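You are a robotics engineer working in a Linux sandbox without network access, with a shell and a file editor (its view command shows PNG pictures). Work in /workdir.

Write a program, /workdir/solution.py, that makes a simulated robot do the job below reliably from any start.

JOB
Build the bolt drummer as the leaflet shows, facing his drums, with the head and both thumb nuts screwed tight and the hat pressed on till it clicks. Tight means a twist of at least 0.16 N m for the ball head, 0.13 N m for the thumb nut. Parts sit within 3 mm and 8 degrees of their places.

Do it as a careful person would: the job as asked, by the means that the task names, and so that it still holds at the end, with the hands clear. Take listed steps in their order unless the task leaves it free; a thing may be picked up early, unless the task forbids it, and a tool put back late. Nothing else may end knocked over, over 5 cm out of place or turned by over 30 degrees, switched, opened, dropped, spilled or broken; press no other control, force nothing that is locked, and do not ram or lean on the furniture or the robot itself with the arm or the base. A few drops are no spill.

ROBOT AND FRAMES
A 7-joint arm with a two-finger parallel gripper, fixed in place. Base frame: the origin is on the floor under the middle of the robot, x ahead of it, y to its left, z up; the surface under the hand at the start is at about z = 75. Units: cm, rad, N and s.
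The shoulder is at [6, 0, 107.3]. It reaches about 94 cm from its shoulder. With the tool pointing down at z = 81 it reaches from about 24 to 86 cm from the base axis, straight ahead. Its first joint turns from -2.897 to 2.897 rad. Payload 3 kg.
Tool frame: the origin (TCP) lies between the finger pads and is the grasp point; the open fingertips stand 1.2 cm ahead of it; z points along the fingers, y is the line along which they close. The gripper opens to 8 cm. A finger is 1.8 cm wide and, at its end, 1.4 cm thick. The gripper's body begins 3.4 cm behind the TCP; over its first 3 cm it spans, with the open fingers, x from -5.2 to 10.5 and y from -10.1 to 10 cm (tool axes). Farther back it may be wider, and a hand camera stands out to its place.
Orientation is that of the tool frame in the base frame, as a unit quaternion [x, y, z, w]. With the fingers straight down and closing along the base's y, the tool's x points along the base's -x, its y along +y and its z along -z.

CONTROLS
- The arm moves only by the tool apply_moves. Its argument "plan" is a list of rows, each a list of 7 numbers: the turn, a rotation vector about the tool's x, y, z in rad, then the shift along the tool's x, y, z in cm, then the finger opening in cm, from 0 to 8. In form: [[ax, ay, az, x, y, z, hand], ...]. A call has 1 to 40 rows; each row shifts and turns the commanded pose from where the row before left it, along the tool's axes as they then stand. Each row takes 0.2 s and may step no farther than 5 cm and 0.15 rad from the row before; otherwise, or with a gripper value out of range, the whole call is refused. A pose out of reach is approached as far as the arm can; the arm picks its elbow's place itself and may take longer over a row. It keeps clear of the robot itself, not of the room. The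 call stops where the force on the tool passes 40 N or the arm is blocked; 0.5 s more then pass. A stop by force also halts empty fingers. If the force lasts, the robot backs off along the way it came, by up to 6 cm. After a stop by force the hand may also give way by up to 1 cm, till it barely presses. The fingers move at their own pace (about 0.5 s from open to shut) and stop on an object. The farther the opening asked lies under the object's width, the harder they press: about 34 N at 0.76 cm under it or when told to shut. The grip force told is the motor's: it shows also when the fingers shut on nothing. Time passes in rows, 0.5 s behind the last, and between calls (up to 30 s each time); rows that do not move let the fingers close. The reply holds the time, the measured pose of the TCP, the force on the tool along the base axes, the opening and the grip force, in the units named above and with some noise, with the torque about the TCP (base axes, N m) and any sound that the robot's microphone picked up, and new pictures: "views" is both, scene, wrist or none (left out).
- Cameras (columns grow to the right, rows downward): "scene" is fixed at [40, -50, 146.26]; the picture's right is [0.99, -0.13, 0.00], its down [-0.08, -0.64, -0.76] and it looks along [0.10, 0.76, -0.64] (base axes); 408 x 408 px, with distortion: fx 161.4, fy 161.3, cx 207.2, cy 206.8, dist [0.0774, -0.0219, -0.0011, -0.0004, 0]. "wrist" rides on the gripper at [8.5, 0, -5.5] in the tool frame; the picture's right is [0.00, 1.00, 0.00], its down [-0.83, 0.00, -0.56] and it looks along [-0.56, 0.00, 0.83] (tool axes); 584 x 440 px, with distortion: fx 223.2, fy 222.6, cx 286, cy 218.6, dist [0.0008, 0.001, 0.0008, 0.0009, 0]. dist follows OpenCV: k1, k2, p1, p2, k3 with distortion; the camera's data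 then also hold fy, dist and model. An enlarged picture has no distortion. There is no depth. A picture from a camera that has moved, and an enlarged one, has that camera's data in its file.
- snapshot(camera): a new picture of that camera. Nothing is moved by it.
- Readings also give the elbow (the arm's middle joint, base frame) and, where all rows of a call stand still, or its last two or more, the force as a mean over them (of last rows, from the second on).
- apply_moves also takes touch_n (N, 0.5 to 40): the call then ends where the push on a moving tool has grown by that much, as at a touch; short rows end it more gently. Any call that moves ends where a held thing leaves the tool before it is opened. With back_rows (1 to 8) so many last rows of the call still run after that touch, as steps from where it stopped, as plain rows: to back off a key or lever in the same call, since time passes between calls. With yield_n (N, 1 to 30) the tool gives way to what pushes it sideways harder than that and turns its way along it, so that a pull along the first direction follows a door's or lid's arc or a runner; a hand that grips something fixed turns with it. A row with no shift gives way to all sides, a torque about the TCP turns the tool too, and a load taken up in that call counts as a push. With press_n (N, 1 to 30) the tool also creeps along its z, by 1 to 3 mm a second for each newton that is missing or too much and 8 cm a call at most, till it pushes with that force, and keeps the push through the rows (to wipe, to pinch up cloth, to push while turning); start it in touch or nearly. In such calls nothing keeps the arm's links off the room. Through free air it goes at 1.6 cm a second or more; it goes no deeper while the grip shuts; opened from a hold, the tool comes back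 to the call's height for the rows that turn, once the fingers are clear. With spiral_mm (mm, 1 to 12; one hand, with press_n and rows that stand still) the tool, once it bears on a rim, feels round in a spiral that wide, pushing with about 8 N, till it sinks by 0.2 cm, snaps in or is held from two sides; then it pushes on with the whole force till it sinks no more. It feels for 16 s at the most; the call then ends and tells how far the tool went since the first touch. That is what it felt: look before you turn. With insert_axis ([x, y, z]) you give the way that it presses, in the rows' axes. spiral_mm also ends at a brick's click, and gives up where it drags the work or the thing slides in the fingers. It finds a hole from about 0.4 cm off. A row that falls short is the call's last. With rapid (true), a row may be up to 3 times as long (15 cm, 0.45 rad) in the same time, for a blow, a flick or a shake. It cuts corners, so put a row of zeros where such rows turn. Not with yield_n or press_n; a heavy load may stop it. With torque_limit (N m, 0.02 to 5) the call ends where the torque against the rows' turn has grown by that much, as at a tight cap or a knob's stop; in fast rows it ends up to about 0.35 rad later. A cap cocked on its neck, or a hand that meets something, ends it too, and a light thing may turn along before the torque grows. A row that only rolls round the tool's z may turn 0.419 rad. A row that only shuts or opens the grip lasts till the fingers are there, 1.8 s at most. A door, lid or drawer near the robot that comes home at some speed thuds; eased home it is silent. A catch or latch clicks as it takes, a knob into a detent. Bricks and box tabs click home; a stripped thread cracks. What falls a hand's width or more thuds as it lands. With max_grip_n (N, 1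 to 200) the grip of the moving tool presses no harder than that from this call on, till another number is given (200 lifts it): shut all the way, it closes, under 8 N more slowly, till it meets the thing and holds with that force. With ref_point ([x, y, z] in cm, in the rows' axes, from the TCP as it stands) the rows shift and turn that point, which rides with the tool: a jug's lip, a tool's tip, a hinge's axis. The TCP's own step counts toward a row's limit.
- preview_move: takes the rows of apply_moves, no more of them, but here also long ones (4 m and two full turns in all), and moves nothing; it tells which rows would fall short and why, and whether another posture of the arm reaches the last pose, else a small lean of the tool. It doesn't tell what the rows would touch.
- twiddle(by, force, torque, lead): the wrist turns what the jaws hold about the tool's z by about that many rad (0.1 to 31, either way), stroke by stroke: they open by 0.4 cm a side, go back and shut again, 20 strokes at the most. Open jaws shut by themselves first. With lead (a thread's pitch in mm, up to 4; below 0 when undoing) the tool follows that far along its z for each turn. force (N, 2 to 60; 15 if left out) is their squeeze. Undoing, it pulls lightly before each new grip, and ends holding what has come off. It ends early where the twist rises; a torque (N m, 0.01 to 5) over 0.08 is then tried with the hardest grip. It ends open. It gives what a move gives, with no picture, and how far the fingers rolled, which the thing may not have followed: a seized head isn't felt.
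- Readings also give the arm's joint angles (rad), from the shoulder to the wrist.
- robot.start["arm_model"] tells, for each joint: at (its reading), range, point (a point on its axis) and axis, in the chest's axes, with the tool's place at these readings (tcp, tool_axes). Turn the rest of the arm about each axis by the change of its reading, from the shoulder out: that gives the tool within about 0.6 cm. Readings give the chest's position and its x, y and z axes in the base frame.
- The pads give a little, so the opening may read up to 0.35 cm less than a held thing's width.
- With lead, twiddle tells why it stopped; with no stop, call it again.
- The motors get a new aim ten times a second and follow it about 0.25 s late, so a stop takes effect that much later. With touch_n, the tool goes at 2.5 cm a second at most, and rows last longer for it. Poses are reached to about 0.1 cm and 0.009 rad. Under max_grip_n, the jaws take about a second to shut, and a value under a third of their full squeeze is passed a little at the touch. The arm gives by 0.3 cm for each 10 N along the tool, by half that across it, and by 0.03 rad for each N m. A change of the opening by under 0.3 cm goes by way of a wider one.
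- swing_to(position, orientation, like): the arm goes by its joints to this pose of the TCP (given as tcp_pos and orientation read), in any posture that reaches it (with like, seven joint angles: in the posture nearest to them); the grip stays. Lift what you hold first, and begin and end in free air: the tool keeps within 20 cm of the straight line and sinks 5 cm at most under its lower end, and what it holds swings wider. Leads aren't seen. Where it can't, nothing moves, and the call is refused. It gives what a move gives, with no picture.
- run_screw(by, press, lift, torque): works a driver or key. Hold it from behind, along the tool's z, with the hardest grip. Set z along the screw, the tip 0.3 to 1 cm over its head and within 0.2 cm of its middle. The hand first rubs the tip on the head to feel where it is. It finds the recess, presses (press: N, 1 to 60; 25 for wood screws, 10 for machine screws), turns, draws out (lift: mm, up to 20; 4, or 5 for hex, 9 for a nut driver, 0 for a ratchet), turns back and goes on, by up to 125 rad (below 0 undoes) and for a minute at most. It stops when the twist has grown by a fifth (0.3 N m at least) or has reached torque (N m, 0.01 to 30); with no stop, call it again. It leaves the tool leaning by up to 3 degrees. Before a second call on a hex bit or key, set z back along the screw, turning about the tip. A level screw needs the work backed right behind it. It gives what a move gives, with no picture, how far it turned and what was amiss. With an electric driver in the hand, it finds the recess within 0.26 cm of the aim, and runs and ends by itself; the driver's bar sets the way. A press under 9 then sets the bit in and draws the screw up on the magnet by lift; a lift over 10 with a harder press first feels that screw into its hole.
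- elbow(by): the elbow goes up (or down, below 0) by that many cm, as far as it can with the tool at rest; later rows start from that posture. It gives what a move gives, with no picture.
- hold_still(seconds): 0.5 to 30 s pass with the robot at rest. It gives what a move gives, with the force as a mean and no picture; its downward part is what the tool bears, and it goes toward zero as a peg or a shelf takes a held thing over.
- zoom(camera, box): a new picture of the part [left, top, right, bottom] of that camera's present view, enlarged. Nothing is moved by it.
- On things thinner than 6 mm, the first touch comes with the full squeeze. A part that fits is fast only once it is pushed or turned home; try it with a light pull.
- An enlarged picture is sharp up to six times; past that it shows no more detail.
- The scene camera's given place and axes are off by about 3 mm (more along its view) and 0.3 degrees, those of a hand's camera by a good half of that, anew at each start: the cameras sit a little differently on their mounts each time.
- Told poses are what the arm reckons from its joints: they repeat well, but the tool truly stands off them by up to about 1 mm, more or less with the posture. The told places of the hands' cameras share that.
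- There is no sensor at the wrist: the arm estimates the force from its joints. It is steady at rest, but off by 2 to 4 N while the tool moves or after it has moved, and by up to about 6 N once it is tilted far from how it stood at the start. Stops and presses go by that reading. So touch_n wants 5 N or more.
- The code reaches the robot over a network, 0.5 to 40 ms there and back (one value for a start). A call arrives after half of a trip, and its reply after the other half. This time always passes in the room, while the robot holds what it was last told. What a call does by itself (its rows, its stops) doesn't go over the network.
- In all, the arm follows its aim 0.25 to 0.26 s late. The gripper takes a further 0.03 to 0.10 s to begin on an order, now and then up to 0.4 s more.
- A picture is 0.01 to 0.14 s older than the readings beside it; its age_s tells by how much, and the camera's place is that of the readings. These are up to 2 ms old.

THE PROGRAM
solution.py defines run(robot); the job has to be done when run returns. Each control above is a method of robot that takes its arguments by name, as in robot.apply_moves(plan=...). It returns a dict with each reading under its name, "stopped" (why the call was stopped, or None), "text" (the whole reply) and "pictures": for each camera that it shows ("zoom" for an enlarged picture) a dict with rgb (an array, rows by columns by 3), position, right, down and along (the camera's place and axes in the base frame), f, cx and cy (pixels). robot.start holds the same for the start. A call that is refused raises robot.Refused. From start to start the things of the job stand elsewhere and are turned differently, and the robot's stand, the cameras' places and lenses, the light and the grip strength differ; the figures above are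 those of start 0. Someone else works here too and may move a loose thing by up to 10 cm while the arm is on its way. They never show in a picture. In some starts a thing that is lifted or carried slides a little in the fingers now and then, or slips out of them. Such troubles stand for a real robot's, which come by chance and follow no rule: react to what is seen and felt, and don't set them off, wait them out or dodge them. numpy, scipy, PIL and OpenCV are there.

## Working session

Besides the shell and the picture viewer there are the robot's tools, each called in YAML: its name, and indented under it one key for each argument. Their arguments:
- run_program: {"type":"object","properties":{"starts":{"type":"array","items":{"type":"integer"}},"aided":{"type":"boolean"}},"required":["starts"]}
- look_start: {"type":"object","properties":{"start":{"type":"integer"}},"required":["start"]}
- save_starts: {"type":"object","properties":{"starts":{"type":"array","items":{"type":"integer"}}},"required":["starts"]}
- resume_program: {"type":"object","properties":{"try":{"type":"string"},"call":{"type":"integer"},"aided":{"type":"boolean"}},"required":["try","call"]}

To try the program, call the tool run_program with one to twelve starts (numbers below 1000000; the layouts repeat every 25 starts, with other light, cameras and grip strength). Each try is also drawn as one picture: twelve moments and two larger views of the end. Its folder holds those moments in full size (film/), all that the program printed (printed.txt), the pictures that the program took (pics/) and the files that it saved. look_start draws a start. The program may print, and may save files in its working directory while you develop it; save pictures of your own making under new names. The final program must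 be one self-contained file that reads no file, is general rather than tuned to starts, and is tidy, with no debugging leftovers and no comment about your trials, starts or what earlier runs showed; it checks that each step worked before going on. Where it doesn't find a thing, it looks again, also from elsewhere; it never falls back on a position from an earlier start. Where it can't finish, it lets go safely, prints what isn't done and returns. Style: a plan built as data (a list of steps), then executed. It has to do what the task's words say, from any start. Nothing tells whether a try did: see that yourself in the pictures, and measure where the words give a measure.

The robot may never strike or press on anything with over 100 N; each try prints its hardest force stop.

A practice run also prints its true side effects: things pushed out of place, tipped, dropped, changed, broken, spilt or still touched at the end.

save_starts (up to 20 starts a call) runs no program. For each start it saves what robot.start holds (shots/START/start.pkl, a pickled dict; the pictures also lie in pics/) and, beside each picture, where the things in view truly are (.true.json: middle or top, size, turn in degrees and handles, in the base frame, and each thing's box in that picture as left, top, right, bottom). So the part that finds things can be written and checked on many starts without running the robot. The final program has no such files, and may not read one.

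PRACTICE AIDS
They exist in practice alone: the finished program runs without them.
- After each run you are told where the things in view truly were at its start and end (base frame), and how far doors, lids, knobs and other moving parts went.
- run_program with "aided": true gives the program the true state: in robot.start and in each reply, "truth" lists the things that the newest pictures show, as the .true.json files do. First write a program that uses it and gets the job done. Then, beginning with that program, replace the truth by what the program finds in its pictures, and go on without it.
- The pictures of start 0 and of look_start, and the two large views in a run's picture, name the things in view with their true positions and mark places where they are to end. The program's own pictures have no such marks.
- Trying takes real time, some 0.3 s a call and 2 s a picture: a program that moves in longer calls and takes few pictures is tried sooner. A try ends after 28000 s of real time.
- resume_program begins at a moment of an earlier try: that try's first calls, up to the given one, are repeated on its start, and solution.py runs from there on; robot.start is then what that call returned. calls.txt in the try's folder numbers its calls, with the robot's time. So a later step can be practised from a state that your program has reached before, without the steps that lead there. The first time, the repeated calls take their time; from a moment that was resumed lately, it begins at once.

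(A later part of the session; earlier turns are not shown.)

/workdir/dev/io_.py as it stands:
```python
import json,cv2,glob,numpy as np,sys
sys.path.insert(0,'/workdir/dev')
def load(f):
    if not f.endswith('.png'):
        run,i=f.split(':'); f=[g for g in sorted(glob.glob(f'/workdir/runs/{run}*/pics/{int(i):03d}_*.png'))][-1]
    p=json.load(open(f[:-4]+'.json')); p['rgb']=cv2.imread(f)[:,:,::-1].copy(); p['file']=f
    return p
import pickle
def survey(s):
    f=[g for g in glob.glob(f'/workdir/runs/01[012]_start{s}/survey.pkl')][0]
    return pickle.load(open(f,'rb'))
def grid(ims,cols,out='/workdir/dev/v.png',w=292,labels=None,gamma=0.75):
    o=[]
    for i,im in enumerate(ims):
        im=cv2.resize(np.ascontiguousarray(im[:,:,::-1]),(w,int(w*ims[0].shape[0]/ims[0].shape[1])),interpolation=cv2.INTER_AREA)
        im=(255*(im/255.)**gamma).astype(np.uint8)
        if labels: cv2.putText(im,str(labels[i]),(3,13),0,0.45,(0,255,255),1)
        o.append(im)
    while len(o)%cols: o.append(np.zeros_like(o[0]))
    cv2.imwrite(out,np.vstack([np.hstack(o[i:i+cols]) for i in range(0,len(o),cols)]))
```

```bash
cd /workdir; cat src/d_sight.py src/e_find.py
```

```text
# ---------------------------------------------------------------- fitting shapes to pictures

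CLEAR = 30.0  # an edge with this many times the energy of the grain counts half
SPACING = 4.0  # pixels between outline points
CHANCE = 0.17  # the share of an outline that finds edges by chance


class View:
    """An undistorted picture with its camera, and the edges in it."""

    def __init__(self, picture, pose, covers=()):
        self.picture, self.pose, self.covers = picture, pose, list(covers)
        self.rgb, self.f, self.middle = picture["rgb"], picture["f"], np.array([picture["cx"], picture["cy"]])
        self.size, self.bearings = np.array(self.rgb.shape[1::-1]), {}

    @property
    def eye(self):
        return self.pose[:3, 3]

    def project(self, points):
        p = (points - self.eye) @ self.pose[:3, :3]
        return p[..., :2] / np.maximum(p[..., 2:], 0.1) * self.f + self.middle

    def project_shifted(self, points, offsets):
        """The pixels of the points (columns) at each offset (rows)."""
        axes = self.pose[:3, :3] @ [[self.f, 0, 0], [0, self.f, 0], [*self.middle, 1]]
        x, y, z = np.float32((points - self.eye) @ axes).T[:, None] + np.float32(offsets @ axes).T[..., None]
        return np.stack([x / z, y / z], -1)

    def normals(self, points, tangents):
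        return unit(self.project(points + 0.01 * tangents) - self.project(points))[..., ::-1] * [1, -1]

    def rays(self, pixels):
        p = (pixels - self.middle) / self.f
        return np.concatenate([p, np.ones_like(p[..., :1])], -1) @ self.pose[:3, :3].T

    def on_level(self, pixels, z):
        rays = self.rays(pixels)
        return self.eye + rays * (z - self.eye[2]) / np.minimum(rays[..., 2:], -1e-3)

    def shows(self, points, margin=2):
        pixels = self.project(points)
        return ((pixels > margin) & (pixels < self.size - 1 - margin)).all(-1)

    def scale(self, point):
        """Pixels per cm at that point."""
        return self.f / max((point - self.eye) @ self.pose[:3, 2], 1.0)

    def reduced(self, point):
        """The same view at a modest scale about a point; faint edges stand out better so."""
        by = min(30 / self.scale(point), 1.0)
        cx, cy = (self.middle + 0.5) * by - 0.5
        rgb = cv2.resize(self.rgb, None, fx=by, fy=by, interpolation=cv2.INTER_AREA)
        return View({"rgb": rgb, "f": self.f * by, "cx": cx, "cy": cy}, self.pose, self.covers)

    @cached_property
    def gradients(self):
        """Each pixel's colour gradient, squared, as a vector of doubled angle."""
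        image = cv2.GaussianBlur(np.sqrt(self.rgb.astype(np.float32) + 12), (0, 0), 0.9)
        gx, gy = cv2.Sobel(image, -1, 1, 0), cv2.Sobel(image, -1, 0, 1)
        return np.stack([(gx * gx - gy * gy).sum(-1), 2 * (gx * gy).sum(-1)], -1)

    @cached_property
    def edges(self):
        """The gradients in units of the picture's grain."""
        return self.gradients / self.grain

    @cached_property
    def grain(self):
        return np.float32(np.percentile(length(self.gradients[::4, ::4]), 35) + 0.02)

    def bearing(self, sigma):
        """The way that clear edges run about each pixel."""
        sigma = 1.3 ** round(np.log(sigma) / np.log(1.3))
        if sigma not in self.bearings:
            soft = cv2.GaussianBlur(self.edges / (length(self.edges) + CLEAR)[..., None], (0, 0), sigma)
            self.bearings[sigma] = soft / np.maximum(length(soft), np.float32(1.5 / np.hypot(sigma, 1.5)))[..., None]
        return self.bearings[sigma]

    def without(self, bodies):
        """The same view less the edges that some known bodies account for."""
        known = np.zeros((*self.rgb.shape[:2], 3), np.float32)
        for shape, pose in bodies:
            if shape.radius > 5 or self.shows(carry(pose, shape.centre), -3 * self.scale(carry(pose, shape.centre))):
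                points, tangents = seen_outline(shape, pose, self)
                x, y = np.rint(self.project(points)).astype(int).T
                known[y, x] = np.column_stack([doubled(self.normals(points, tangents)), np.ones(len(x))])
        known = cv2.boxFilter(known, -1, (9, 9), normalize=False)
        along = (unit(known[..., :2]) * unit(self.edges)).sum(-1) * (known[..., 2] > 0.5)
        view = View(self.picture, self.pose, self.covers)
        view.grain, view.gradients = self.grain, self.gradients * np.clip(2.5 - 3 * along, 0, 1)[..., None] ** 2
        return view

    def colours(self, points):
        return sample(self.rgb, self.project(points)[None])[0].astype(float)


def told_pose(picture):
    return frame(picture["right"], picture["down"], picture["along"], picture["position"])


def sample(image, pixels):
    return cv2.remap(image, pixels.astype(np.float32), None, cv2.INTER_LINEAR, borderMode=cv2.BORDER_CONSTANT)


def doubled(normals):
    x, y = normals[..., 0], normals[..., 1]
    return np.stack([x * x - y * y, 2 * x * y], -1)


class Trace:
    """The edges that a view shows beside some outline points."""

    def __init__(self, view, points, tangents, reach):
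        self.view, self.points = view, points
        self.pixels, self.normals = view.project(points), view.normals(points, tangents)
        steps = np.arange(-np.ceil(reach) - 1, np.ceil(reach) + 2)
        tensor = sample(view.edges, self.pixels[:, None] + steps[:, None] * self.normals[:, None])
        energy = 3 * (tensor * doubled(self.normals)[:, None]).sum(-1) - 2 * length(tensor)
        strength = np.sqrt(np.maximum(energy, 0))
        before, here, after = strength[:, :-2], strength[:, 1:-1], strength[:, 2:]
        peak = (here > before) & (here >= after)
        self.offsets = steps[1:-1] + peak * 0.5 * (after - before) / np.maximum(2 * here - before - after, 1e-6)
        self.weights = peak * here ** 2 / (here ** 2 + CLEAR)

    def match(self, moved, sigma):
        """For outline points moved so far along their normals: the way to the best edge, and its worth."""
        gaps = self.offsets - moved[:, None]
        worth = self.weights * np.exp(-0.5 * (gaps / sigma) ** 2)
        best = np.arange(len(worth)), worth.argmax(1)
        return gaps[best], worth[best]

    def slopes(self, pivot):
        """How a turn about the pivot and a shift move each point along its normal, in pixels."""
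        view = self.view
        p = (self.points - view.eye) @ view.pose[:3, :3]
        inward = -(self.normals * p[:, :2]).sum(1) / p[:, 2]
        shifts = np.column_stack([self.normals, inward]) * view.f / p[:, 2:] @ view.pose[:3, :3].T
        return np.hstack([np.cross(self.points - pivot, shifts), shifts])


def seen_outline(shape, pose, view, covers=(), spacing=SPACING):
    """The outline points and tangents of a shape that a view shows past the covering (shape, pose) pairs."""
    step = spacing / view.scale(carry(pose, shape.centre))
    points, tangents = shape.outline(carry(inverse(pose), view.eye), step, lambda p: view.shows(carry(pose, p)))
    points, tangents = carry(pose, points), tangents @ pose[:3, :3].T
    keep = np.ones(len(points), bool)
    sight = Rod(carry(pose, shape.centre), view.eye, shape.radius)
    for cover, place in [*covers, *view.covers]:
        if sight.distance(carry(place, cover.centre)) < cover.radius:
            back = inverse(place)
            keep[keep] = ~cover.covers(carry(back, points[keep]), carry(back, view.eye))
    return points[keep], tangents[keep]


def lattice(spans, step):
    """Offsets on a grid that reaches both ways along each row of spans."""
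    grids = [np.linspace(-1, 1, 1 + 2 * int(np.ceil(length(span) / step))) for span in spans]
    return np.stack(np.meshgrid(*grids), -1).reshape(-1, len(spans)) @ spans


def all_round(worths, ways):
    """The sum of what outline points found beyond chance; it counts less where all their edges run one way."""
    total = (worths - CHANCE).sum(-1)
    return total - np.minimum(length((worths - CHANCE) @ ways), np.abs(total)) ** 2 / (np.abs(total) + 1e-9)


def edges_met(view, points, tangents, offsets, step):
    """For each offset of an outline, about how many of its points meet an edge."""
    if not len(points):
        return np.zeros(len(offsets))
    bearing = view.bearing(0.6 * step * view.scale(points[0]))
    ways = doubled(view.normals(points, tangents))
    met = sample(bearing, view.project_shifted(points, offsets)) * ways.astype(np.float32)
    return all_round(np.clip(met[..., 0] + met[..., 1], -0.2, 1), ways)


def sweep(shape, poses, views, spans, step, covers=()):
    """Of some poses, shifted on a grid along the rows of spans, the one whose outline meets the most edges."""
    offsets = lattice(np.array(spans), step)
    met = [sum(edges_met(view, *seen_outline(shape, pose, view, covers, 10), offsets, step) for view in views)
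           for pose in poses]
    i, j = np.unravel_index(np.argmax(met), np.shape(met))
    return shift(*offsets[j]) @ poses[i]


class Match(NamedTuple):
    pose: np.ndarray
    support: float  # the share of the outline that was found
    proof: float  # its length in cm, less what chance would give


def nudged(pose, pivot, change):
    return shift(*(pivot + change[3:])) @ turn(change[:3]) @ shift(*-pivot) @ pose


def fit(shape, pose, views, freedom, reach, covers=(), pivot=None):
    """Moves a shape until its outline lies on the edges in the views.

    The columns of freedom are the likely changes (turn about the pivot, shift); reach is how far
    the outline may be off, in cm.
    """
    start, amounts = pose, np.zeros(freedom.shape[1])
    pivot = carry(pose, shape.centre) if pivot is None else pivot
    scales = [view.scale(pivot) for view in views]
    while True:
        sigmas = [max(reach * s / 2, 0.9) for s in scales]
        outlines = [seen_outline(shape, pose, view, covers) for view in views]
        traces = [(Trace(view, *outline, 3 * sigma), sigma)
                  for view, outline, sigma in zip(views, outlines, sigmas) if len(outline[0])]
        if not traces:
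            return Match(start, 0.0, 0.0)
        slopes = [trace.slopes(pivot + (freedom @ amounts)[3:]) @ freedom for trace, _ in traces]
        traced = amounts
        for _ in range(6):
            normal, pull, worths = np.eye(len(amounts)), -amounts, []
            for (trace, sigma), slope in zip(traces, slopes):
                gaps, worth = trace.match(slope @ (amounts - traced), sigma)
                weighted = slope.T * worth / (3 * sigma) ** 2
                normal, pull = normal + weighted @ slope, pull + weighted @ gaps
                worths.append(worth)
            amounts = amounts + np.linalg.solve(normal, pull)
        pose = nudged(start, pivot, freedom @ amounts)
        if max(sigmas) <= 0.9:
            proof = sum(all_round(worth, doubled(trace.normals)) * SPACING / trace.view.scale(pivot)
                        for worth, (trace, _) in zip(worths, traces))
            return Match(pose, float(np.concatenate(worths).mean()), float(proof))
        reach *= 0.45


def likelier(expected, *others, margin=0.5):
    """The expected match or part, unless one of the others, in turn, has clearly more proof."""
    for other in others:
        expected = other if other.proof > max(1.15 * expected.proof, expected.proof + margin) else expected
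    return expected


def loose(turns, shifts, axes=np.eye(4)):
    """Freedom to turn about and shift along the given axes by about so much."""
    return np.kron(np.eye(2), axes[:3, :3]) * np.concatenate([np.broadcast_to(turns, 3), np.broadcast_to(shifts, 3)])


# ---------------------------------------------------------------- finding things

def board_in(views):
    """The pose of the blue board in the views' frame, to about 2 cm; None where they don't show it."""
    axis = np.arange(-100.0, 100.0, 0.5)
    grid = np.stack(np.meshgrid(axis, axis, [BOARD]), -1)[:, :, 0]
    blues = []
    for view in views:
        red, _, blue = np.float32(sample(view.rgb, view.project(grid))).transpose(2, 0, 1)
        blues.append(np.where(view.shows(grid), np.clip((blue - red) / (blue + red + 10) / 0.06 - 1.5, -1, 1), np.nan))
    blue, guesses = np.nan_to_num(np.fmax.reduce(blues)), []
    for yaw in np.arange(0, 2 * np.pi, deg(2)):
        turned = carry(turn(Z * yaw), grid)[..., :2]
        level = sample(blue, (turned - axis[0]) * 2)
        board, margin, plate = (cv2.boxFilter(level, -1, size, normalize=False)
                                for size in ((137, 59), (153, 75), (41, 25)))
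        worth = (2 * board - margin - 2 * np.roll(plate, -10, 0)) / (137 * 59)
        guesses.append((worth.max(), shift(*turned.reshape(-1, 2)[worth.argmax()]) @ turn(Z * yaw)))
    worth, pose = max(guesses, key=lambda guess: guess[0])
    return pose if worth > 0.4 else None


@cache
def rough_outline(shape, direction):
    return shape.outline(shape.centre + 28 * unit(np.array(direction, float)), 0.4)


def rough_match(shape, pose, views, offsets):
    """The best of some shifts of a pose, and about how many cm of its outline meet edges there."""
    met = 0
    for view in views:
        direction = unit(carry(inverse(pose), view.eye) - shape.centre)
        points, tangents = rough_outline(shape, tuple(np.rint(4 * direction)))
        points, tangents = carry(pose, points), tangents @ pose[:3, :3].T
        shown = view.shows(points)
        met = met + edges_met(view, points[shown], tangents[shown], offsets, 0.25)
    return shift(*offsets[met.argmax()]) @ pose, 0.4 * met.max()


def warmth(points, views):
    """How much redder than blue some points look."""
    shares = []
    for view in views:
        if view.shows(points).any():
            red, _, blue = view.colours(points[view.shows(points)]).T
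            shares.append(np.median((red - blue) / (red + blue + 10)))
    return np.mean(shares) if shares else 0.0


def has_its_colour(kind, pose, views, least=0.1):
    """Whether a brass or red part looks at least that warm at this pose, and a steel part doesn't look like brass."""
    seen = warmth(carry(pose, 0.8 * kind.shape.cloud + 0.1 * kind.height * Z), views)
    return seen > least if kind.warm else seen < 0.3 or kind.pale_top


def depth_in(body, others):
    """How deep a body reaches into any of some others."""
    (shape, pose), deepest = body, 0.0
    for other, place in others:
        if length(carry(pose, shape.centre) - carry(place, other.centre)) < shape.radius + other.radius:
            between = inverse(place) @ pose
            deepest = max(deepest, -other.distance(carry(between, shape.cloud)).min(),
                          -shape.distance(carry(inverse(between), other.cloud)).min())
    return deepest


def gap_to(point, bodies):
    return min((shape.distance(carry(inverse(pose), point)) for shape, pose in bodies), default=np.inf)


def busyness(view):
    """How much strong edge lies about every fourth pixel, apart from the things at the back of the desk."""
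    pixels = np.stack(np.meshgrid(*(np.arange(0, side, 4.0) for side in view.size)), -1)
    ground = view.on_level(pixels, DESK + 0.1)
    free = (np.min([block.distance(ground) for block in NEIGHBOURS], 0) > 0.5) & (ground[..., 1] > FRONT + 0.4)
    energy = length(view.gradients) ** 2
    strong = cv2.blur(energy / (energy + 800), (4, 4))[::4, ::4] * free
    return cv2.GaussianBlur(strong, (0, 0), 0.1 * view.scale(np.median(ground, (0, 1))))


def busy_spots(views, x, y):
    """The places over a patch of the ground where all views show something, the busiest first."""
    grid = np.stack(np.meshgrid(np.arange(x[0] - 1, x[1] + 1, 0.25), np.arange(y[0] - 1, y[1] + 1, 0.25), [0.0]), -1)
    grid = grid[:, :, 0] + ground_under(grid) * Z
    heights = np.array([0.6, 1.3, 2.0, 2.8, 3.6, 4.5])
    maps = [busyness(view) for view in views]
    votes = np.array([np.min([sample(busy, view.project(grid + Z * height) / 4) for view, busy in zip(views, maps)], 0)
                      * (1 - 0.06 * height) for height in heights])
    best = votes.max(0)
    peaks = (best == cv2.dilate(best, np.ones((5, 5)))) & (best > 0.06)
    peaks[:2], peaks[-2:], peaks[:, :2], peaks[:, -2:] = (False,) * 4
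    return (grid + Z * heights[votes.argmax(0)][..., None])[peaks][np.argsort(-best[peaks])]


def settled(name, pose, views, covers, reach):
    """A part fitted from about this pose; upright where little speaks against that."""
    shape = KIT[name].shape
    match = fit(shape, pose, views, loose(0.15, 0.3), reach, covers)
    axis = match.pose[:3, 2] * np.sign(match.pose[2, 2])
    if angle(axis, Z) < deg(16):
        upright = nudged(match.pose, carry(match.pose, shape.centre), np.append(np.cross(axis, Z), np.zeros(3)))
        plain = fit(shape, upright, views, loose((0.004, 0.004, 0.1), 0.1), 0.25, covers)
        if plain.proof > 0.8 * match.proof:
            match = plain
    return Part(name, right_way_up(KIT[name], match.pose, views), match.support, match.proof)


def right_way_up(kind, pose, views):
    """The pose, or the flipped one where the colour of the end that shows asks for that."""
    if not kind.pale_top:
        return pose
    facing = np.array([unit(carry(inverse(pose), view.eye))[2] for view in views])
    best = np.abs(facing).argmax()
    end = carry(pose, ring(Z * kind.height * (facing[best] > 0), Z, 0.8, 0.3)[0])
    return pose @ kind.flip if (warmth(end, [views[best]]) < 0.17) != (facing[best] > 0) else pose


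def believable(part, views, others):
    """Whether a fitted part has its colour, and rests on something without reaching into it."""
    cloud = carry(part.pose, part.kind.shape.cloud)
    height = (cloud[:, 2] - ground_under(cloud)).min()
    return (part.support > 0.22 and height > -0.35 and depth_in(part.body, others) < 0.3
            and (height < 0.4 or gap_to(part.middle, others) < 1.0)
            and min(block.distance(cloud).min() for block in NEIGHBOURS) > -0.4
            and has_its_colour(part.kind, part.pose, views))


def turned_to_fit(part, views, others):
    """A doubtful part fitted anew, from the best of some turns and shifts on the ground."""
    poses = [nudged(part.pose, part.middle, np.append(Z * yaw, np.zeros(3))) for yaw in np.arange(-0.3, 0.31, 0.1)]
    return settled(part.name, sweep(part.kind.shape, poses, views, (0.7 * X, 0.7 * Y), 0.1), views, others, 0.25)


def judged(guesses, views, others, count=7):
    """The likeliest of some rough guesses (name, pose, worth), fitted; those that hold up, the best first."""
    likely = [(name, pose) for name, pose, worth in sorted(guesses, key=lambda guess: -guess[2])
              if worth > 0.5 and has_its_colour(KIT[name], pose, views, least=-0.1)]
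    parts = [settled(name, pose, views, others, 0.4) for name, pose in likely[:count]]
    lying = sorted((part for part in parts if abs(part.pose[2, 2]) < 0.9 and part.proof > 1), key=lambda part: -part.worth)
    if not any(part.certain for part in parts):
        parts += [turned_to_fit(part, views, others) for part in lying[:2]]
    return sorted((part for part in parts if believable(part, views, others)), key=lambda part: -part.worth)


def guesses_about(spot, views, names, share=1 / 3):
    """Rough guesses at what lies on the ground about a spot: the best share of each kind's ways to rest."""
    foot, guesses = np.append(spot[:2], ground_under(spot)), []
    for name in names:
        kind, bests = KIT[name], []
        for rest in kind.rests if len(names) > 4 else [*kind.rests, *kind.falls]:
            rough = []
            for posture in kind.postures(rest):
                offsets = lattice(np.diag(np.maximum(carry(posture, kind.trunk).max(0) + 0.2, 1.0))[:2], 0.25)
                offsets[:, 2] = ground_under(foot + offsets) - foot[2]
                rough.append((name, *rough_match(kind.shape, shift(*foot) @ posture, views, offsets)))
            bests.append(max(rough, key=lambda guess: guess[2]))
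        guesses += sorted(bests, key=lambda guess: -guess[2])[:1 + int(len(bests) * share)]
    return guesses


def searched_about(spot, views, name, others):
    """The fits that hold up of a part in each of its ways to rest, after a fine search of the ground about a spot."""
    kind, foot = KIT[name], shift(*spot[:2], ground_under(spot))
    poses = [sweep(kind.shape, [foot @ posture for posture in kind.postures(rest)], views, (1.5 * X, 1.5 * Y), 0.1, others)
             for rest in (*kind.rests, *kind.falls)]
    return [part for part in (settled(name, pose, views, others, 0.25) for pose in poses) if believable(part, views, others)]


def guesses_on(rest, views, names):
    """Rough guesses at what stands upright on a peg's shoulder."""
    guesses = []
    for name in names:
        kind = KIT[name]
        foot = shift(*rest - Z * kind.mouth)
        turns = np.arange(0, 2 * np.pi / kind.sides, 0.17) if kind.sides else [0]
        rough = [(name, *rough_match(kind.shape, foot @ turn(Z * a), views, np.zeros((1, 3)))) for a in turns]
        guesses.append(max(rough, key=lambda guess: guess[2]))
    return guesses


def recognise(views, x, y, names, known):
    """What parts of some kinds the views may show on a patch of the ground, apart from the known bodies."""
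    others, parts, sure = FITTINGS + known, [], []
    for px, py, _, shoulder, _ in PEGS:
        taken = any(length(carry(pose, shape.centre)[:2] - (px, py)) < 0.3 for shape, pose in known)
        if x[0] - 2 < px < x[1] + 2 and y[0] - 2 < py < y[1] + 2 and not taken:
            found = judged(guesses_on(np.array([px, py, shoulder]), views, names), views, others)
            found = [part for part in found if length(part.pose[:2, 3] - (px, py)) < 0.25 and part.pose[2, 2] > 0.98]
            parts, sure = parts + found, sure + [part.body for part in found[:1] if part.certain]
    views = [view.without([(BASE, HERE), (RACK, HERE), *known, *sure]) for view in views]
    for spot in busy_spots(views, x, y):
        if gap_to(spot, known + sure) > 0.7 and gap_to(spot, FITTINGS + [(block, HERE) for block in NEIGHBOURS]) > 0.3:
            found = judged(guesses_about(spot, views, names), views, others + sure)
            parts, sure = parts + found, sure + [part.body for part in found[:1] if part.certain]
    return parts


def picked_out(candidates, names):
    """The best choice of some candidates that can be there together, one at most for each entry of names."""
    rivalries = []
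    for part in sorted(candidates, key=lambda part: -part.worth):
        for rivals in rivalries:
            if length(part.middle - rivals[0].middle) < 1.0 or depth_in(part.body, [rivals[0].body]) > 0.25:
                rivals.append(part)
                break
        else:
            rivalries.append([part])
    table = [[next((part for part in rivals if part.name == name), None) for name in names] for rivals in rivalries]
    worths = np.reshape([[max(part.worth, 0) if part else 0 for part in row] for row in table], (-1, len(names)))
    return [table[i][j] for i, j in zip(*linear_sum_assignment(worths, maximize=True)) if table[i][j]]
```

```bash
cd /workdir; cat dev/x_log.py dev/x_trace.py dev/seg.sh dev/lib.py dev/build.py; ls runs | tail -20; ls runs/031_start6 | head -30; nproc
```

```text
import pickle,time
np.set_printoptions(precision=2,suppress=True,linewidth=170,legacy='1.25')
_LOG=open('log.txt','w',buffering=1); _N=[0]
def note(*a): print('   #',*a,file=_LOG)
class Logged:
    def __init__(s,robot): s.r=robot; s.things=[]
    def __getattr__(s,k):
        f=getattr(s.r,k)
        if k in('start','Refused'): return f
        def g(**a):
            r=f(**a); _N[0]+=1
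            for t in r.get('truth') or []:
                if not any(t['name']==o['name'] and length(np.subtract(t['centre'],o['centre']))<.3 for o in s.things): s.things.append(t)
            if 'tcp_pos' in r and k not in('zoom','snapshot'):
                o=_ARM[0].origin if _ARM else np.eye(4)
                print(_N[0],k[:5],len(a.get('plan',[])),*[f'{x}={y}' for x,y in a.items() if x not in('plan','like','position','orientation')],'t',r['clock'],carry(inverse(o),r['tcp_pos']),'w',r['grip_width'],'q',np.round(r['joint angles'],1),'f',np.round(r['ft_force']),'tz',r['ft_torque'][2],(r['stopped'] or '')[:90],*[l for l in r['text'].split('\n') if 'heard' in l],file=_LOG)
            else:
                o=_ARM[0].origin if _ARM else np.eye(4); yaw=np.degrees(np.arctan2(o[1,0],o[0,0]))
                print(_N[0],k,*[f"[{t['name']} {carry(inverse(o),t['centre']).round(2)} tilt {t.get('tilt')} turn {(t['yaw']-yaw+180)%360-180:.0f}]" for t in r.get('truth') or [] if _CUR[0] is None or t['name'].endswith(_CUR[0])],file=_LOG)
            return r
        return g
_CUR=['?']; _ARM=[]; _init=Arm.__init__
def _new(self,robot): _init(self,robot); _ARM[:]=[self]
Arm.__init__=_new
import sys
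def _fmt(p): return f'{p[:3,3].round(2)} z{p[:3,2].round(2)} yaw {np.degrees(np.arctan2(p[1,0],p[0,0])):.1f}'
_fit=fit; _SAVE=[]
def fit(shape,pose,views,*a,**k):
    m=_fit(shape,pose,views,*a,**k); f=sys._getframe(1)
    while f.f_code.co_name.startswith('<'): f=f.f_back
    n=f.f_code.co_name
    if n in('measure_hold','measure_post','gauge','inspect'):
        piv=f.f_locals.get('tip',carry(pose,shape.centre))
        note(n,f'sup {m.support:.2f} proof {m.proof:.1f} d',(carry(m.pose@inverse(pose),piv)-piv).round(2),'rot',np.degrees(turn_between(pose,m.pose)).round(1),'at',_fmt(m.pose))
    return m
def _wrap(cls,name,before=None,after=None):
    g=getattr(cls,name)
    def h(self,*a,**k):
        if before: before(self,*a,**k)
        t=time.time(); r=g(self,*a,**k)
        if after: after(self,r,time.time()-t,*a,**k)
        return r
    setattr(cls,name,h)
_T0=time.time()
def _state(self,step):
    note('=====',step.name,'call',_N[0],'real',round(time.time()-_T0),'clock',self.arm.reading['clock'])
    b=self.bench; a=self.arm; _CUR[0]=step.name
    pickle.dump(dict(call=_N[0],step=[s is step for s in PLAN].index(True),origin=a.origin,corr=a.correction,opening=a.opening,shoulder=a.shoulder,loose=[(p.name,p.pose,p.support,p.proof) for p in b.loose],built=[(p.name,p.pose) for p in b.built]),open(f'state{[s is step for s in PLAN].index(True):02d}.pkl','wb'))
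_wrap(Builder,'do',before=_state)
_wrap(Bench,'survey',before=lambda s,x,y:note('survey',x,y,s.missing),after=lambda s,r,t,x,y:[note('  ',p.name,_fmt(p.pose),f'{p.support:.2f} {p.proof:.1f}') for p in s.loose]+[note('missing',s.missing,round(t))])
def _lean(T): return round(np.degrees(angle(T[:3,2],-Z)))
_wrap(Handler,'plan',after=lambda s,m,t,part,seat:note('plan',part.name,m and f'cost {m.cost:.1f} w {m.grasp.width} lean {_lean(part.pose@m.grasp.pose)} {"direct" if m.seat is seat else "DETOUR "+_fmt(m.seat.pose)}',f't {t:.1f}'))
_wrap(Handler,'inspect',before=lambda s,p,near:note('inspect',p.name,_fmt(p.pose)),after=lambda s,r,t,p,near:note('seen',_fmt(p.pose),f'sup {p.support:.2f} proof {p.proof:.1f}'))
_wrap(Handler,'seating',after=lambda s,r,t,*a:note('seating lean',_lean(r[0]),'h',round(r[1],2),r[0][:3,3].round(2)))
_wrap(Handler,'recover',before=lambda s:note('RECOVER',repr(sys.exc_info()[1])))
_wrap(Builder,'gauge',after=lambda s,r,t,seat:note('GAUGE',s.part.name,r and round(r,2),np.degrees(turn_between(seat.pose,s.part.pose)).round(1)))
_wrap(Wrench,'take_up',before=lambda s,room:note('sector',round(s.angle,2)))
def _look(s,v,t,near,points):
    pickle.dump(dict(views=[(x.picture,x.pose,x.covers[0][1]) for x in v],tool=s.arm.tool,width=s.arm.width,hold=s.hold and tuple(s.hold),built=[(p.name,p.pose) for p in s.bench.built],loose=[(p.name,p.pose) for p in s.bench.loose]),open(f'look{_N[0]:04d}.pkl','wb'))
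_wrap(Handler,'look_twice',after=_look)
_wrap(Wrench,'twist',after=lambda s,r,t,stroke:_TW.append(round(100*r)))
_TW=[]
def _flush(tag): note('TWISTS',tag,_TW); _TW.clear()
_wrap(Wrench,'tighten',after=lambda s,r,t,th:_flush(r))
_wrap(Handler,'pick',after=lambda s,r,t,*a:note('picked w',s.arm.width,'force',s.arm.reading['gripper_force']))
_run=run
def run(robot):
    L=Logged(robot); _run(L)
    if 'truth' in robot.start:
        a=_ARM[0]; a.move(downward(AHEAD,(0,-3,101)))
        for x in (-8.2,0,8.2): _CUR[0]=None; a.look(about(np.array([x,7,83.]),3))
    print('real',round(time.time()-_T0),'calls',_N[0],'clock',_ARM[0].reading['clock'])
#!/bin/bash
# seg.sh RUN START name [occurrence] : that step's log
awk -v n="===== $3 call" -v k="${4:-1}" 'index($0,"=====")>0{on=0} index($0,n)>0{c++; if(c==k)on=1} on' /workdir/runs/$1_start$2/log.txt | sed -E 's/ q \[[^]]*\]//; s/ tz \S+//; s/  +/ /g; s/stopped in row/ROW/; s/: the force on the tool changed by as much as was asked.*/ TOUCH/' | cut -c1-${W:-190}
import glob,sys
sys.path.insert(0,'/workdir/dev')
for _f in sorted(glob.glob('/workdir/src/*.py')): exec(compile(open(_f).read(),_f,'exec'))
from io_ import *
np.set_printoptions(precision=3,suppress=True,linewidth=150)
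def overlay(view,items,crop=None,covers=(),up=2,spacing=4):
    im=view.rgb.copy(); im=cv2.resize(im,None,fx=up,fy=up,interpolation=cv2.INTER_CUBIC); allp=[]
    for k,(sh,po) in enumerate(items):
        p,t=seen_outline(sh,po,view,covers,spacing); uv=(view.project(p)+0.5)*up-0.5; allp.append(uv)
        for u in uv: cv2.circle(im,(int(u[0]*16),int(u[1]*16)),14,[(0,255,0),(255,0,255),(255,255,0)][k%3],-1,cv2.LINE_AA,4)
    if crop:
        uv=np.vstack(allp)
        if len(uv):
            c=(uv.min(0)+uv.max(0))/2; h=max(((uv.max(0)-uv.min(0))/2*crop).max(),40*up)
            im=cv2.getRectSubPix(im,(int(2*h),int(2*h)),(float(c[0]),float(c[1])))
        else: im=im[:400,:400]
    return im
def support(shape,pose,views,sigma=1.0,covers=()):
    w=[]
    for v in views:
        p,t=seen_outline(shape,pose,v,covers)
        if len(p): w.append(Trace(v,p,t,3*sigma).match(np.zeros(len(p)),sigma)[1])
    return np.concatenate(w).mean()
def model():
    return pickle.load(open('/workdir/runs/013_start1/model.pkl','rb'))
def raw_outline(shape,eye,step):
    return joined([s.outline(eye,step) for s in shape.solids+((shape.bore,) if shape.bore else ())])
def pose6(x): return shift(*x[3:6])@turn(x[:3])
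def dimfit(make,p0,sd,pics,sig=(8,5,3,2,1.4,1,1,1),quiet=False):
    """make(p)->(items[(shape,pose,[pic idx])], corr or list of corr); p0, sd dicts"""
    names=[k for k in p0 if sd.get(k,0)>0]; p=dict(p0); base=[V(q) for q in pics]; told=[v.pose.copy() for v in base]
    S=np.array([sd[k] for k in names])
    def cams(c): return [t@(c[i] if isinstance(c,list) else c) for i,t in enumerate(told)]
    for s in sig:
        items,c=make(p); C=cams(c); rec=[]
        for k,(sh,po,idx) in enumerate(items):
            for i in idx:
                v=base[i]; v.pose=C[i]; eye=carry(inverse(po),v.eye); step=4.0/v.scale(carry(po,sh.centre))*1.00137
                P,T=raw_outline(sh,eye,step)
                keep=(np.abs(sh.distance(P))<0.004)&(length(np.cross(T,unit(eye-P)))>0.2)&v.shows(carry(po,P))
                keep[keep]=~sh.hides(P[keep],eye,sh.SIGHT_STEPS)
                if keep.any(): rec.append((k,i,step,keep,Trace(v,carry(po,P[keep]),T[keep]@po[:3,:3].T,3*s)))
        J=[np.zeros((r[3].sum(),len(names))) for r in rec]
        for j,n in enumerate(names):
            q=dict(p); q[n]+=1e-5; it,c=make(q); C=cams(c)
            for r,(k,i,step,keep,tr) in enumerate(rec):
                sh,po,_=it[k]; v=base[i]; v.pose=C[i]; P,_=raw_outline(sh,carry(inverse(po),v.eye),step)
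                if len(P)==len(keep):
                    d=((v.project(carry(po,P[keep]))-tr.pixels)*tr.normals).sum(1)/1e-5; d[np.abs(d)>5000]=0; J[r][:,j]=d
        x=np.zeros(len(names)); off=np.array([p[k]-p0[k] for k in names])
        for _ in range(8):
            N=np.diag(1/S**2); g=-(off+x)/S**2; W=[]
            for (k,i,step,keep,tr),j in zip(rec,J):
                gap,w=tr.match(j@x,s); A=j.T*w/(2*s)**2; N=N+A@j; g=g+A@gap; W.append(w)
            x+=np.linalg.solve(N,g)
        for n,d in zip(names,x): p[n]+=d
    if not quiet:
        e=np.sqrt(np.diag(np.linalg.inv(N)))
        print('support',round(np.concatenate(W).mean(),3),' '.join(f'{n}={p[n]:.3f}' + (f'(±{ee:.2f})' if ee>0.02 else '') for n,ee in zip(names,e)))
    items,c=make(p)
    for v,C in zip(base,cams(c)): v.pose=C
    return p,base
def six(p,n): return pose6(np.array([p.get(n+k,0) for k in ('a','b','c','x','y','z')]))
def sixp(n,r,t): return {n+k:0.0 for k in 'abcxyz'},{n+k:v for k,v in zip('abcxyz',[*np.broadcast_to(r,3),*np.broadcast_to(t,3)])}
def V(p,corr=np.eye(4),B=np.eye(4)): return View(p,inverse(B)@told_pose(p)@corr)
def level(B): 
    L=turn(Z*np.arctan2(B[1,0],B[0,0])); L[:3,3]=carry(B,[0,5,77])-carry(L,[0,5,77]); return L
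def data(s):
    d=survey(s); d['corr'],B=pickle.load(open('/workdir/dev/prep.pkl','rb'))[s]; d['B']=level(B)
    d['views']=[V(p,d['corr'],d['B']) for j,vc,p in d['survey']]; d['tiles']={}
    for (j,vc,p),v in zip(d['survey'],d['views']): d['tiles'].setdefault((j,vc),[]).append(v)
    return d
NAMES=list(KIT)+['brass sleeve','small cymbal','thumb nut']
def data2(s):
    f=sorted(glob.glob(f'/workdir/runs/*_start{s}/survey.pkl'))[-1]; d=pickle.load(open(f,'rb'))
    if 'tiles' in d: d['tiles']=[(a,b,[View(p,pose,[(fingers(8.0),t)]) for p,pose,t in vs]) for a,b,vs in d['tiles']]
    else:
        d=data(s); d['origin']=d['B']; d['shoulder']=carry(inverse(d['B']),[6,0,107.3])
        d['tiles']=[((-45.5+20.2*j,-25.3+20.2*j),(-21.7,0) if vc<-10 else (0,21.5),vs) for (j,vc),vs in d['tiles'].items()]
    T=[]
    for t in d['things']+survey(s%25)['things']:
        n={'steel hat':'hat'}.get(t['name'],t['name']); c=carry(inverse(d['origin']),t['centre'])
        if n in KIT and not any(o[0]==n and length(o[1]-c)<1.5 for o in T): T.append((n,c,t['tilt']))
    d['truth']=T; return d
"""python3 dev/build.py [extra.py ...] : src/*.py (+extras) -> solution.py"""
import glob,sys
s=''.join(open(f).read() for f in sorted(glob.glob('/workdir/src/*.py')))
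for f in sys.argv[1:]: s+='\n\n'+open(f).read()
open('/workdir/solution.py','w').write(s); compile(s,'s','exec'); print(len(s.splitlines()),'lines')
030_start19
030_start2
030_start22
030_start3
030_start4
030_start5
030_start8
030_start9
031_start10
031_start11
031_start12
031_start14
031_start15
031_start17
031_start2
031_start20
031_start6
031_start7
031_start8
031_start9
calls.txt
film
film.png
log.txt
look0070.pkl
look0083.pkl
look0098.pkl
look0109.pkl
look0121.pkl
look0134.pkl
look0146.pkl
look0159.pkl
look0173.pkl
look0186.pkl
look0202.pkl
look0213.pkl
look0225.pkl
look0238.pkl
look0252.pkl
look0261.pkl
look0269.pkl
look0278.pkl
look0292.pkl
look0301.pkl
look0313.pkl
look0325.pkl
look0341.pkl
look0351.pkl
look0367.pkl
look0376.pkl
2
```

```bash
cd /workdir; ls runs/031_start6/pics | head -8; ls runs/031_start6/pics | wc -l; ls runs/031_start6/pics | tail -4; cat runs/031_start6/pics/$(ls runs/031_start6/pics | grep json | tail -1); sed -n 1,60p dev/io_.py; W=170 dev/seg.sh 031 6 "wide washer" | tail -22; grep -n zoom runs/031_start6/calls.txt | head -3 | cut -c1-200
```

```text
000_scene.json
000_scene.png
000_wrist.json
000_wrist.png
001_wrist.json
001_wrist.png
007_zoom.json
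007_zoom.png
326
885_zoom.json
885_zoom.png
886_zoom.json
886_zoom.png
{"position": [41.04, 38.4, 106.64], "right": [-0.7095, 0.7047, -0.0023], "down": [0.5821, 0.5881, 0.5616], "along": [0.397, 0.3971, -0.8274], "f": 1336.4, "cx": 682.1, "cy": 131.5, "age_s": 0.026}import json,cv2,glob,numpy as np,sys
sys.path.insert(0,'/workdir/dev')
def load(f):
    if not f.endswith('.png'):
        run,i=f.split(':'); f=[g for g in sorted(glob.glob(f'/workdir/runs/{run}*/pics/{int(i):03d}_*.png'))][-1]
    p=json.load(open(f[:-4]+'.json')); p['rgb']=cv2.imread(f)[:,:,::-1].copy(); p['file']=f
    return p
import pickle
def survey(s):
    f=[g for g in glob.glob(f'/workdir/runs/01[012]_start{s}/survey.pkl')][0]
    return pickle.load(open(f,'rb'))
def grid(ims,cols,out='/workdir/dev/v.png',w=292,labels=None,gamma=0.75):
    o=[]
    for i,im in enumerate(ims):
        im=cv2.resize(np.ascontiguousarray(im[:,:,::-1]),(w,int(w*ims[0].shape[0]/ims[0].shape[1])),interpolation=cv2.INTER_AREA)
        im=(255*(im/255.)**gamma).astype(np.uint8)
        if labels: cv2.putText(im,str(labels[i]),(3,13),0,0.45,(0,255,255),1)
        o.append(im)
    while len(o)%cols: o.append(np.zeros_like(o[0]))
    cv2.imwrite(out,np.vstack([np.hstack(o[i:i+cols]) for i in range(0,len(o),cols)]))
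185 apply 2 t 322.1 [ 0.03 8.77 88.64] w 2.88 f [ 1. 1. -1.] 
186 zoom [wide washer [ 0.13 8.73 88.04] tilt 1 turn 0]
 # measure_hold sup 0.59 proof 4.5 d [ 0.01 0.06 -0.05] rot [ 0.5 0.3 -0. ] at [ 0.02 8.82 88.16] z[ 0.01 -0.01 1. ] yaw -0.0
 # measure_hold sup 0.59 proof 4.4 d [ 0.01 0.06 -0.07] rot [ 0.5 0.3 -0. ] at [ 0.02 8.81 88.16] z[ 0.01 -0.01 1. ] yaw -0.0
 # measure_hold sup 0.59 proof 4.5 d [ 0.01 0.06 -0.05] rot [ 0.5 0.3 -0. ] at [ 0.02 8.82 88.16] z[ 0.01 -0.01 1. ] yaw -0.0
 # measure_post sup 0.58 proof 30.8 d [-0.07 -0.02 0.04] rot [-0. 0. 0.] at [-0.07 -0.07 0.05] z[0. 0. 1.] yaw 0.0
 # measure_post sup 0.58 proof 30.9 d [-0.01 -0.02 0.04] rot [-0. 0. 0.] at [-0.07 -0.08 0.05] z[0. 0. 1.] yaw 0.0
 # seating lean 1 h 3.44 [-0. 8.75 80.08]
187 apply 5 t 324.7 [ 0.03 8.79 87.42] w 2.88 f [ 1. 1. -2.] 
188 apply 2 t 325.6 [ 0.04 8.8 87.53] w 2.88 f [ 1. 1. -2.] 
189 apply 2 t 326.5 [-0.06 8.71 87.42] w 2.88 f [ 0. 1. -2.] 
190 apply 2 t 327.4 [ 0.01 8.8 87.53] w 2.88 f [ 0. 2. -2.] 
191 apply 2 t 328.3 [-0.05 8.72 87.43] w 2.88 f [ 0. 1. -2.] 
192 apply 9 touch_n=7 t 330.6 [-0.01 8.78 86.4 ] w 2.88 f [ 1. 0. -2.] 
193 apply 10 touch_n=7 t 333.1 [ 0.02 8.79 83.55] w 2.88 f [ 0. 1. -1.] 
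194 apply 2 t 334.3 [ 0.01 8.78 83.53] w 3.78 f [ 1. 1. -1.] 
195 apply 4 t 335.6 [-0.01 8.81 85.11] w 3.78 f [ 1. 0. -1.] 
196 apply 4 t 336.9 [ 0.03 8.75 89.34] w 3.78 f [ 0. 0. -1.] 
197 zoom [wide washer [ 0.06 8.75 79.54] tilt 0 turn 0]
 # gauge sup 0.70 proof 8.3 d [ 0. -0. 0.02] rot [0.2 0.1 0. ] at [ 0. 8.8 79.62] z[ 0. -0. 1.] yaw 0.0
 # gauge sup 0.70 proof 8.3 d [ 0. -0.01 -0.03] rot [0.1 0.1 0. ] at [ 0. 8.79 79.63] z[ 0. -0. 1.] yaw 0.0
 # GAUGE wide washer 0.02 [0.2 0.1 0. ]
6:6 8.9 s zoom
7:7 9.0 s zoom
9:9 11.1 s zoom
```

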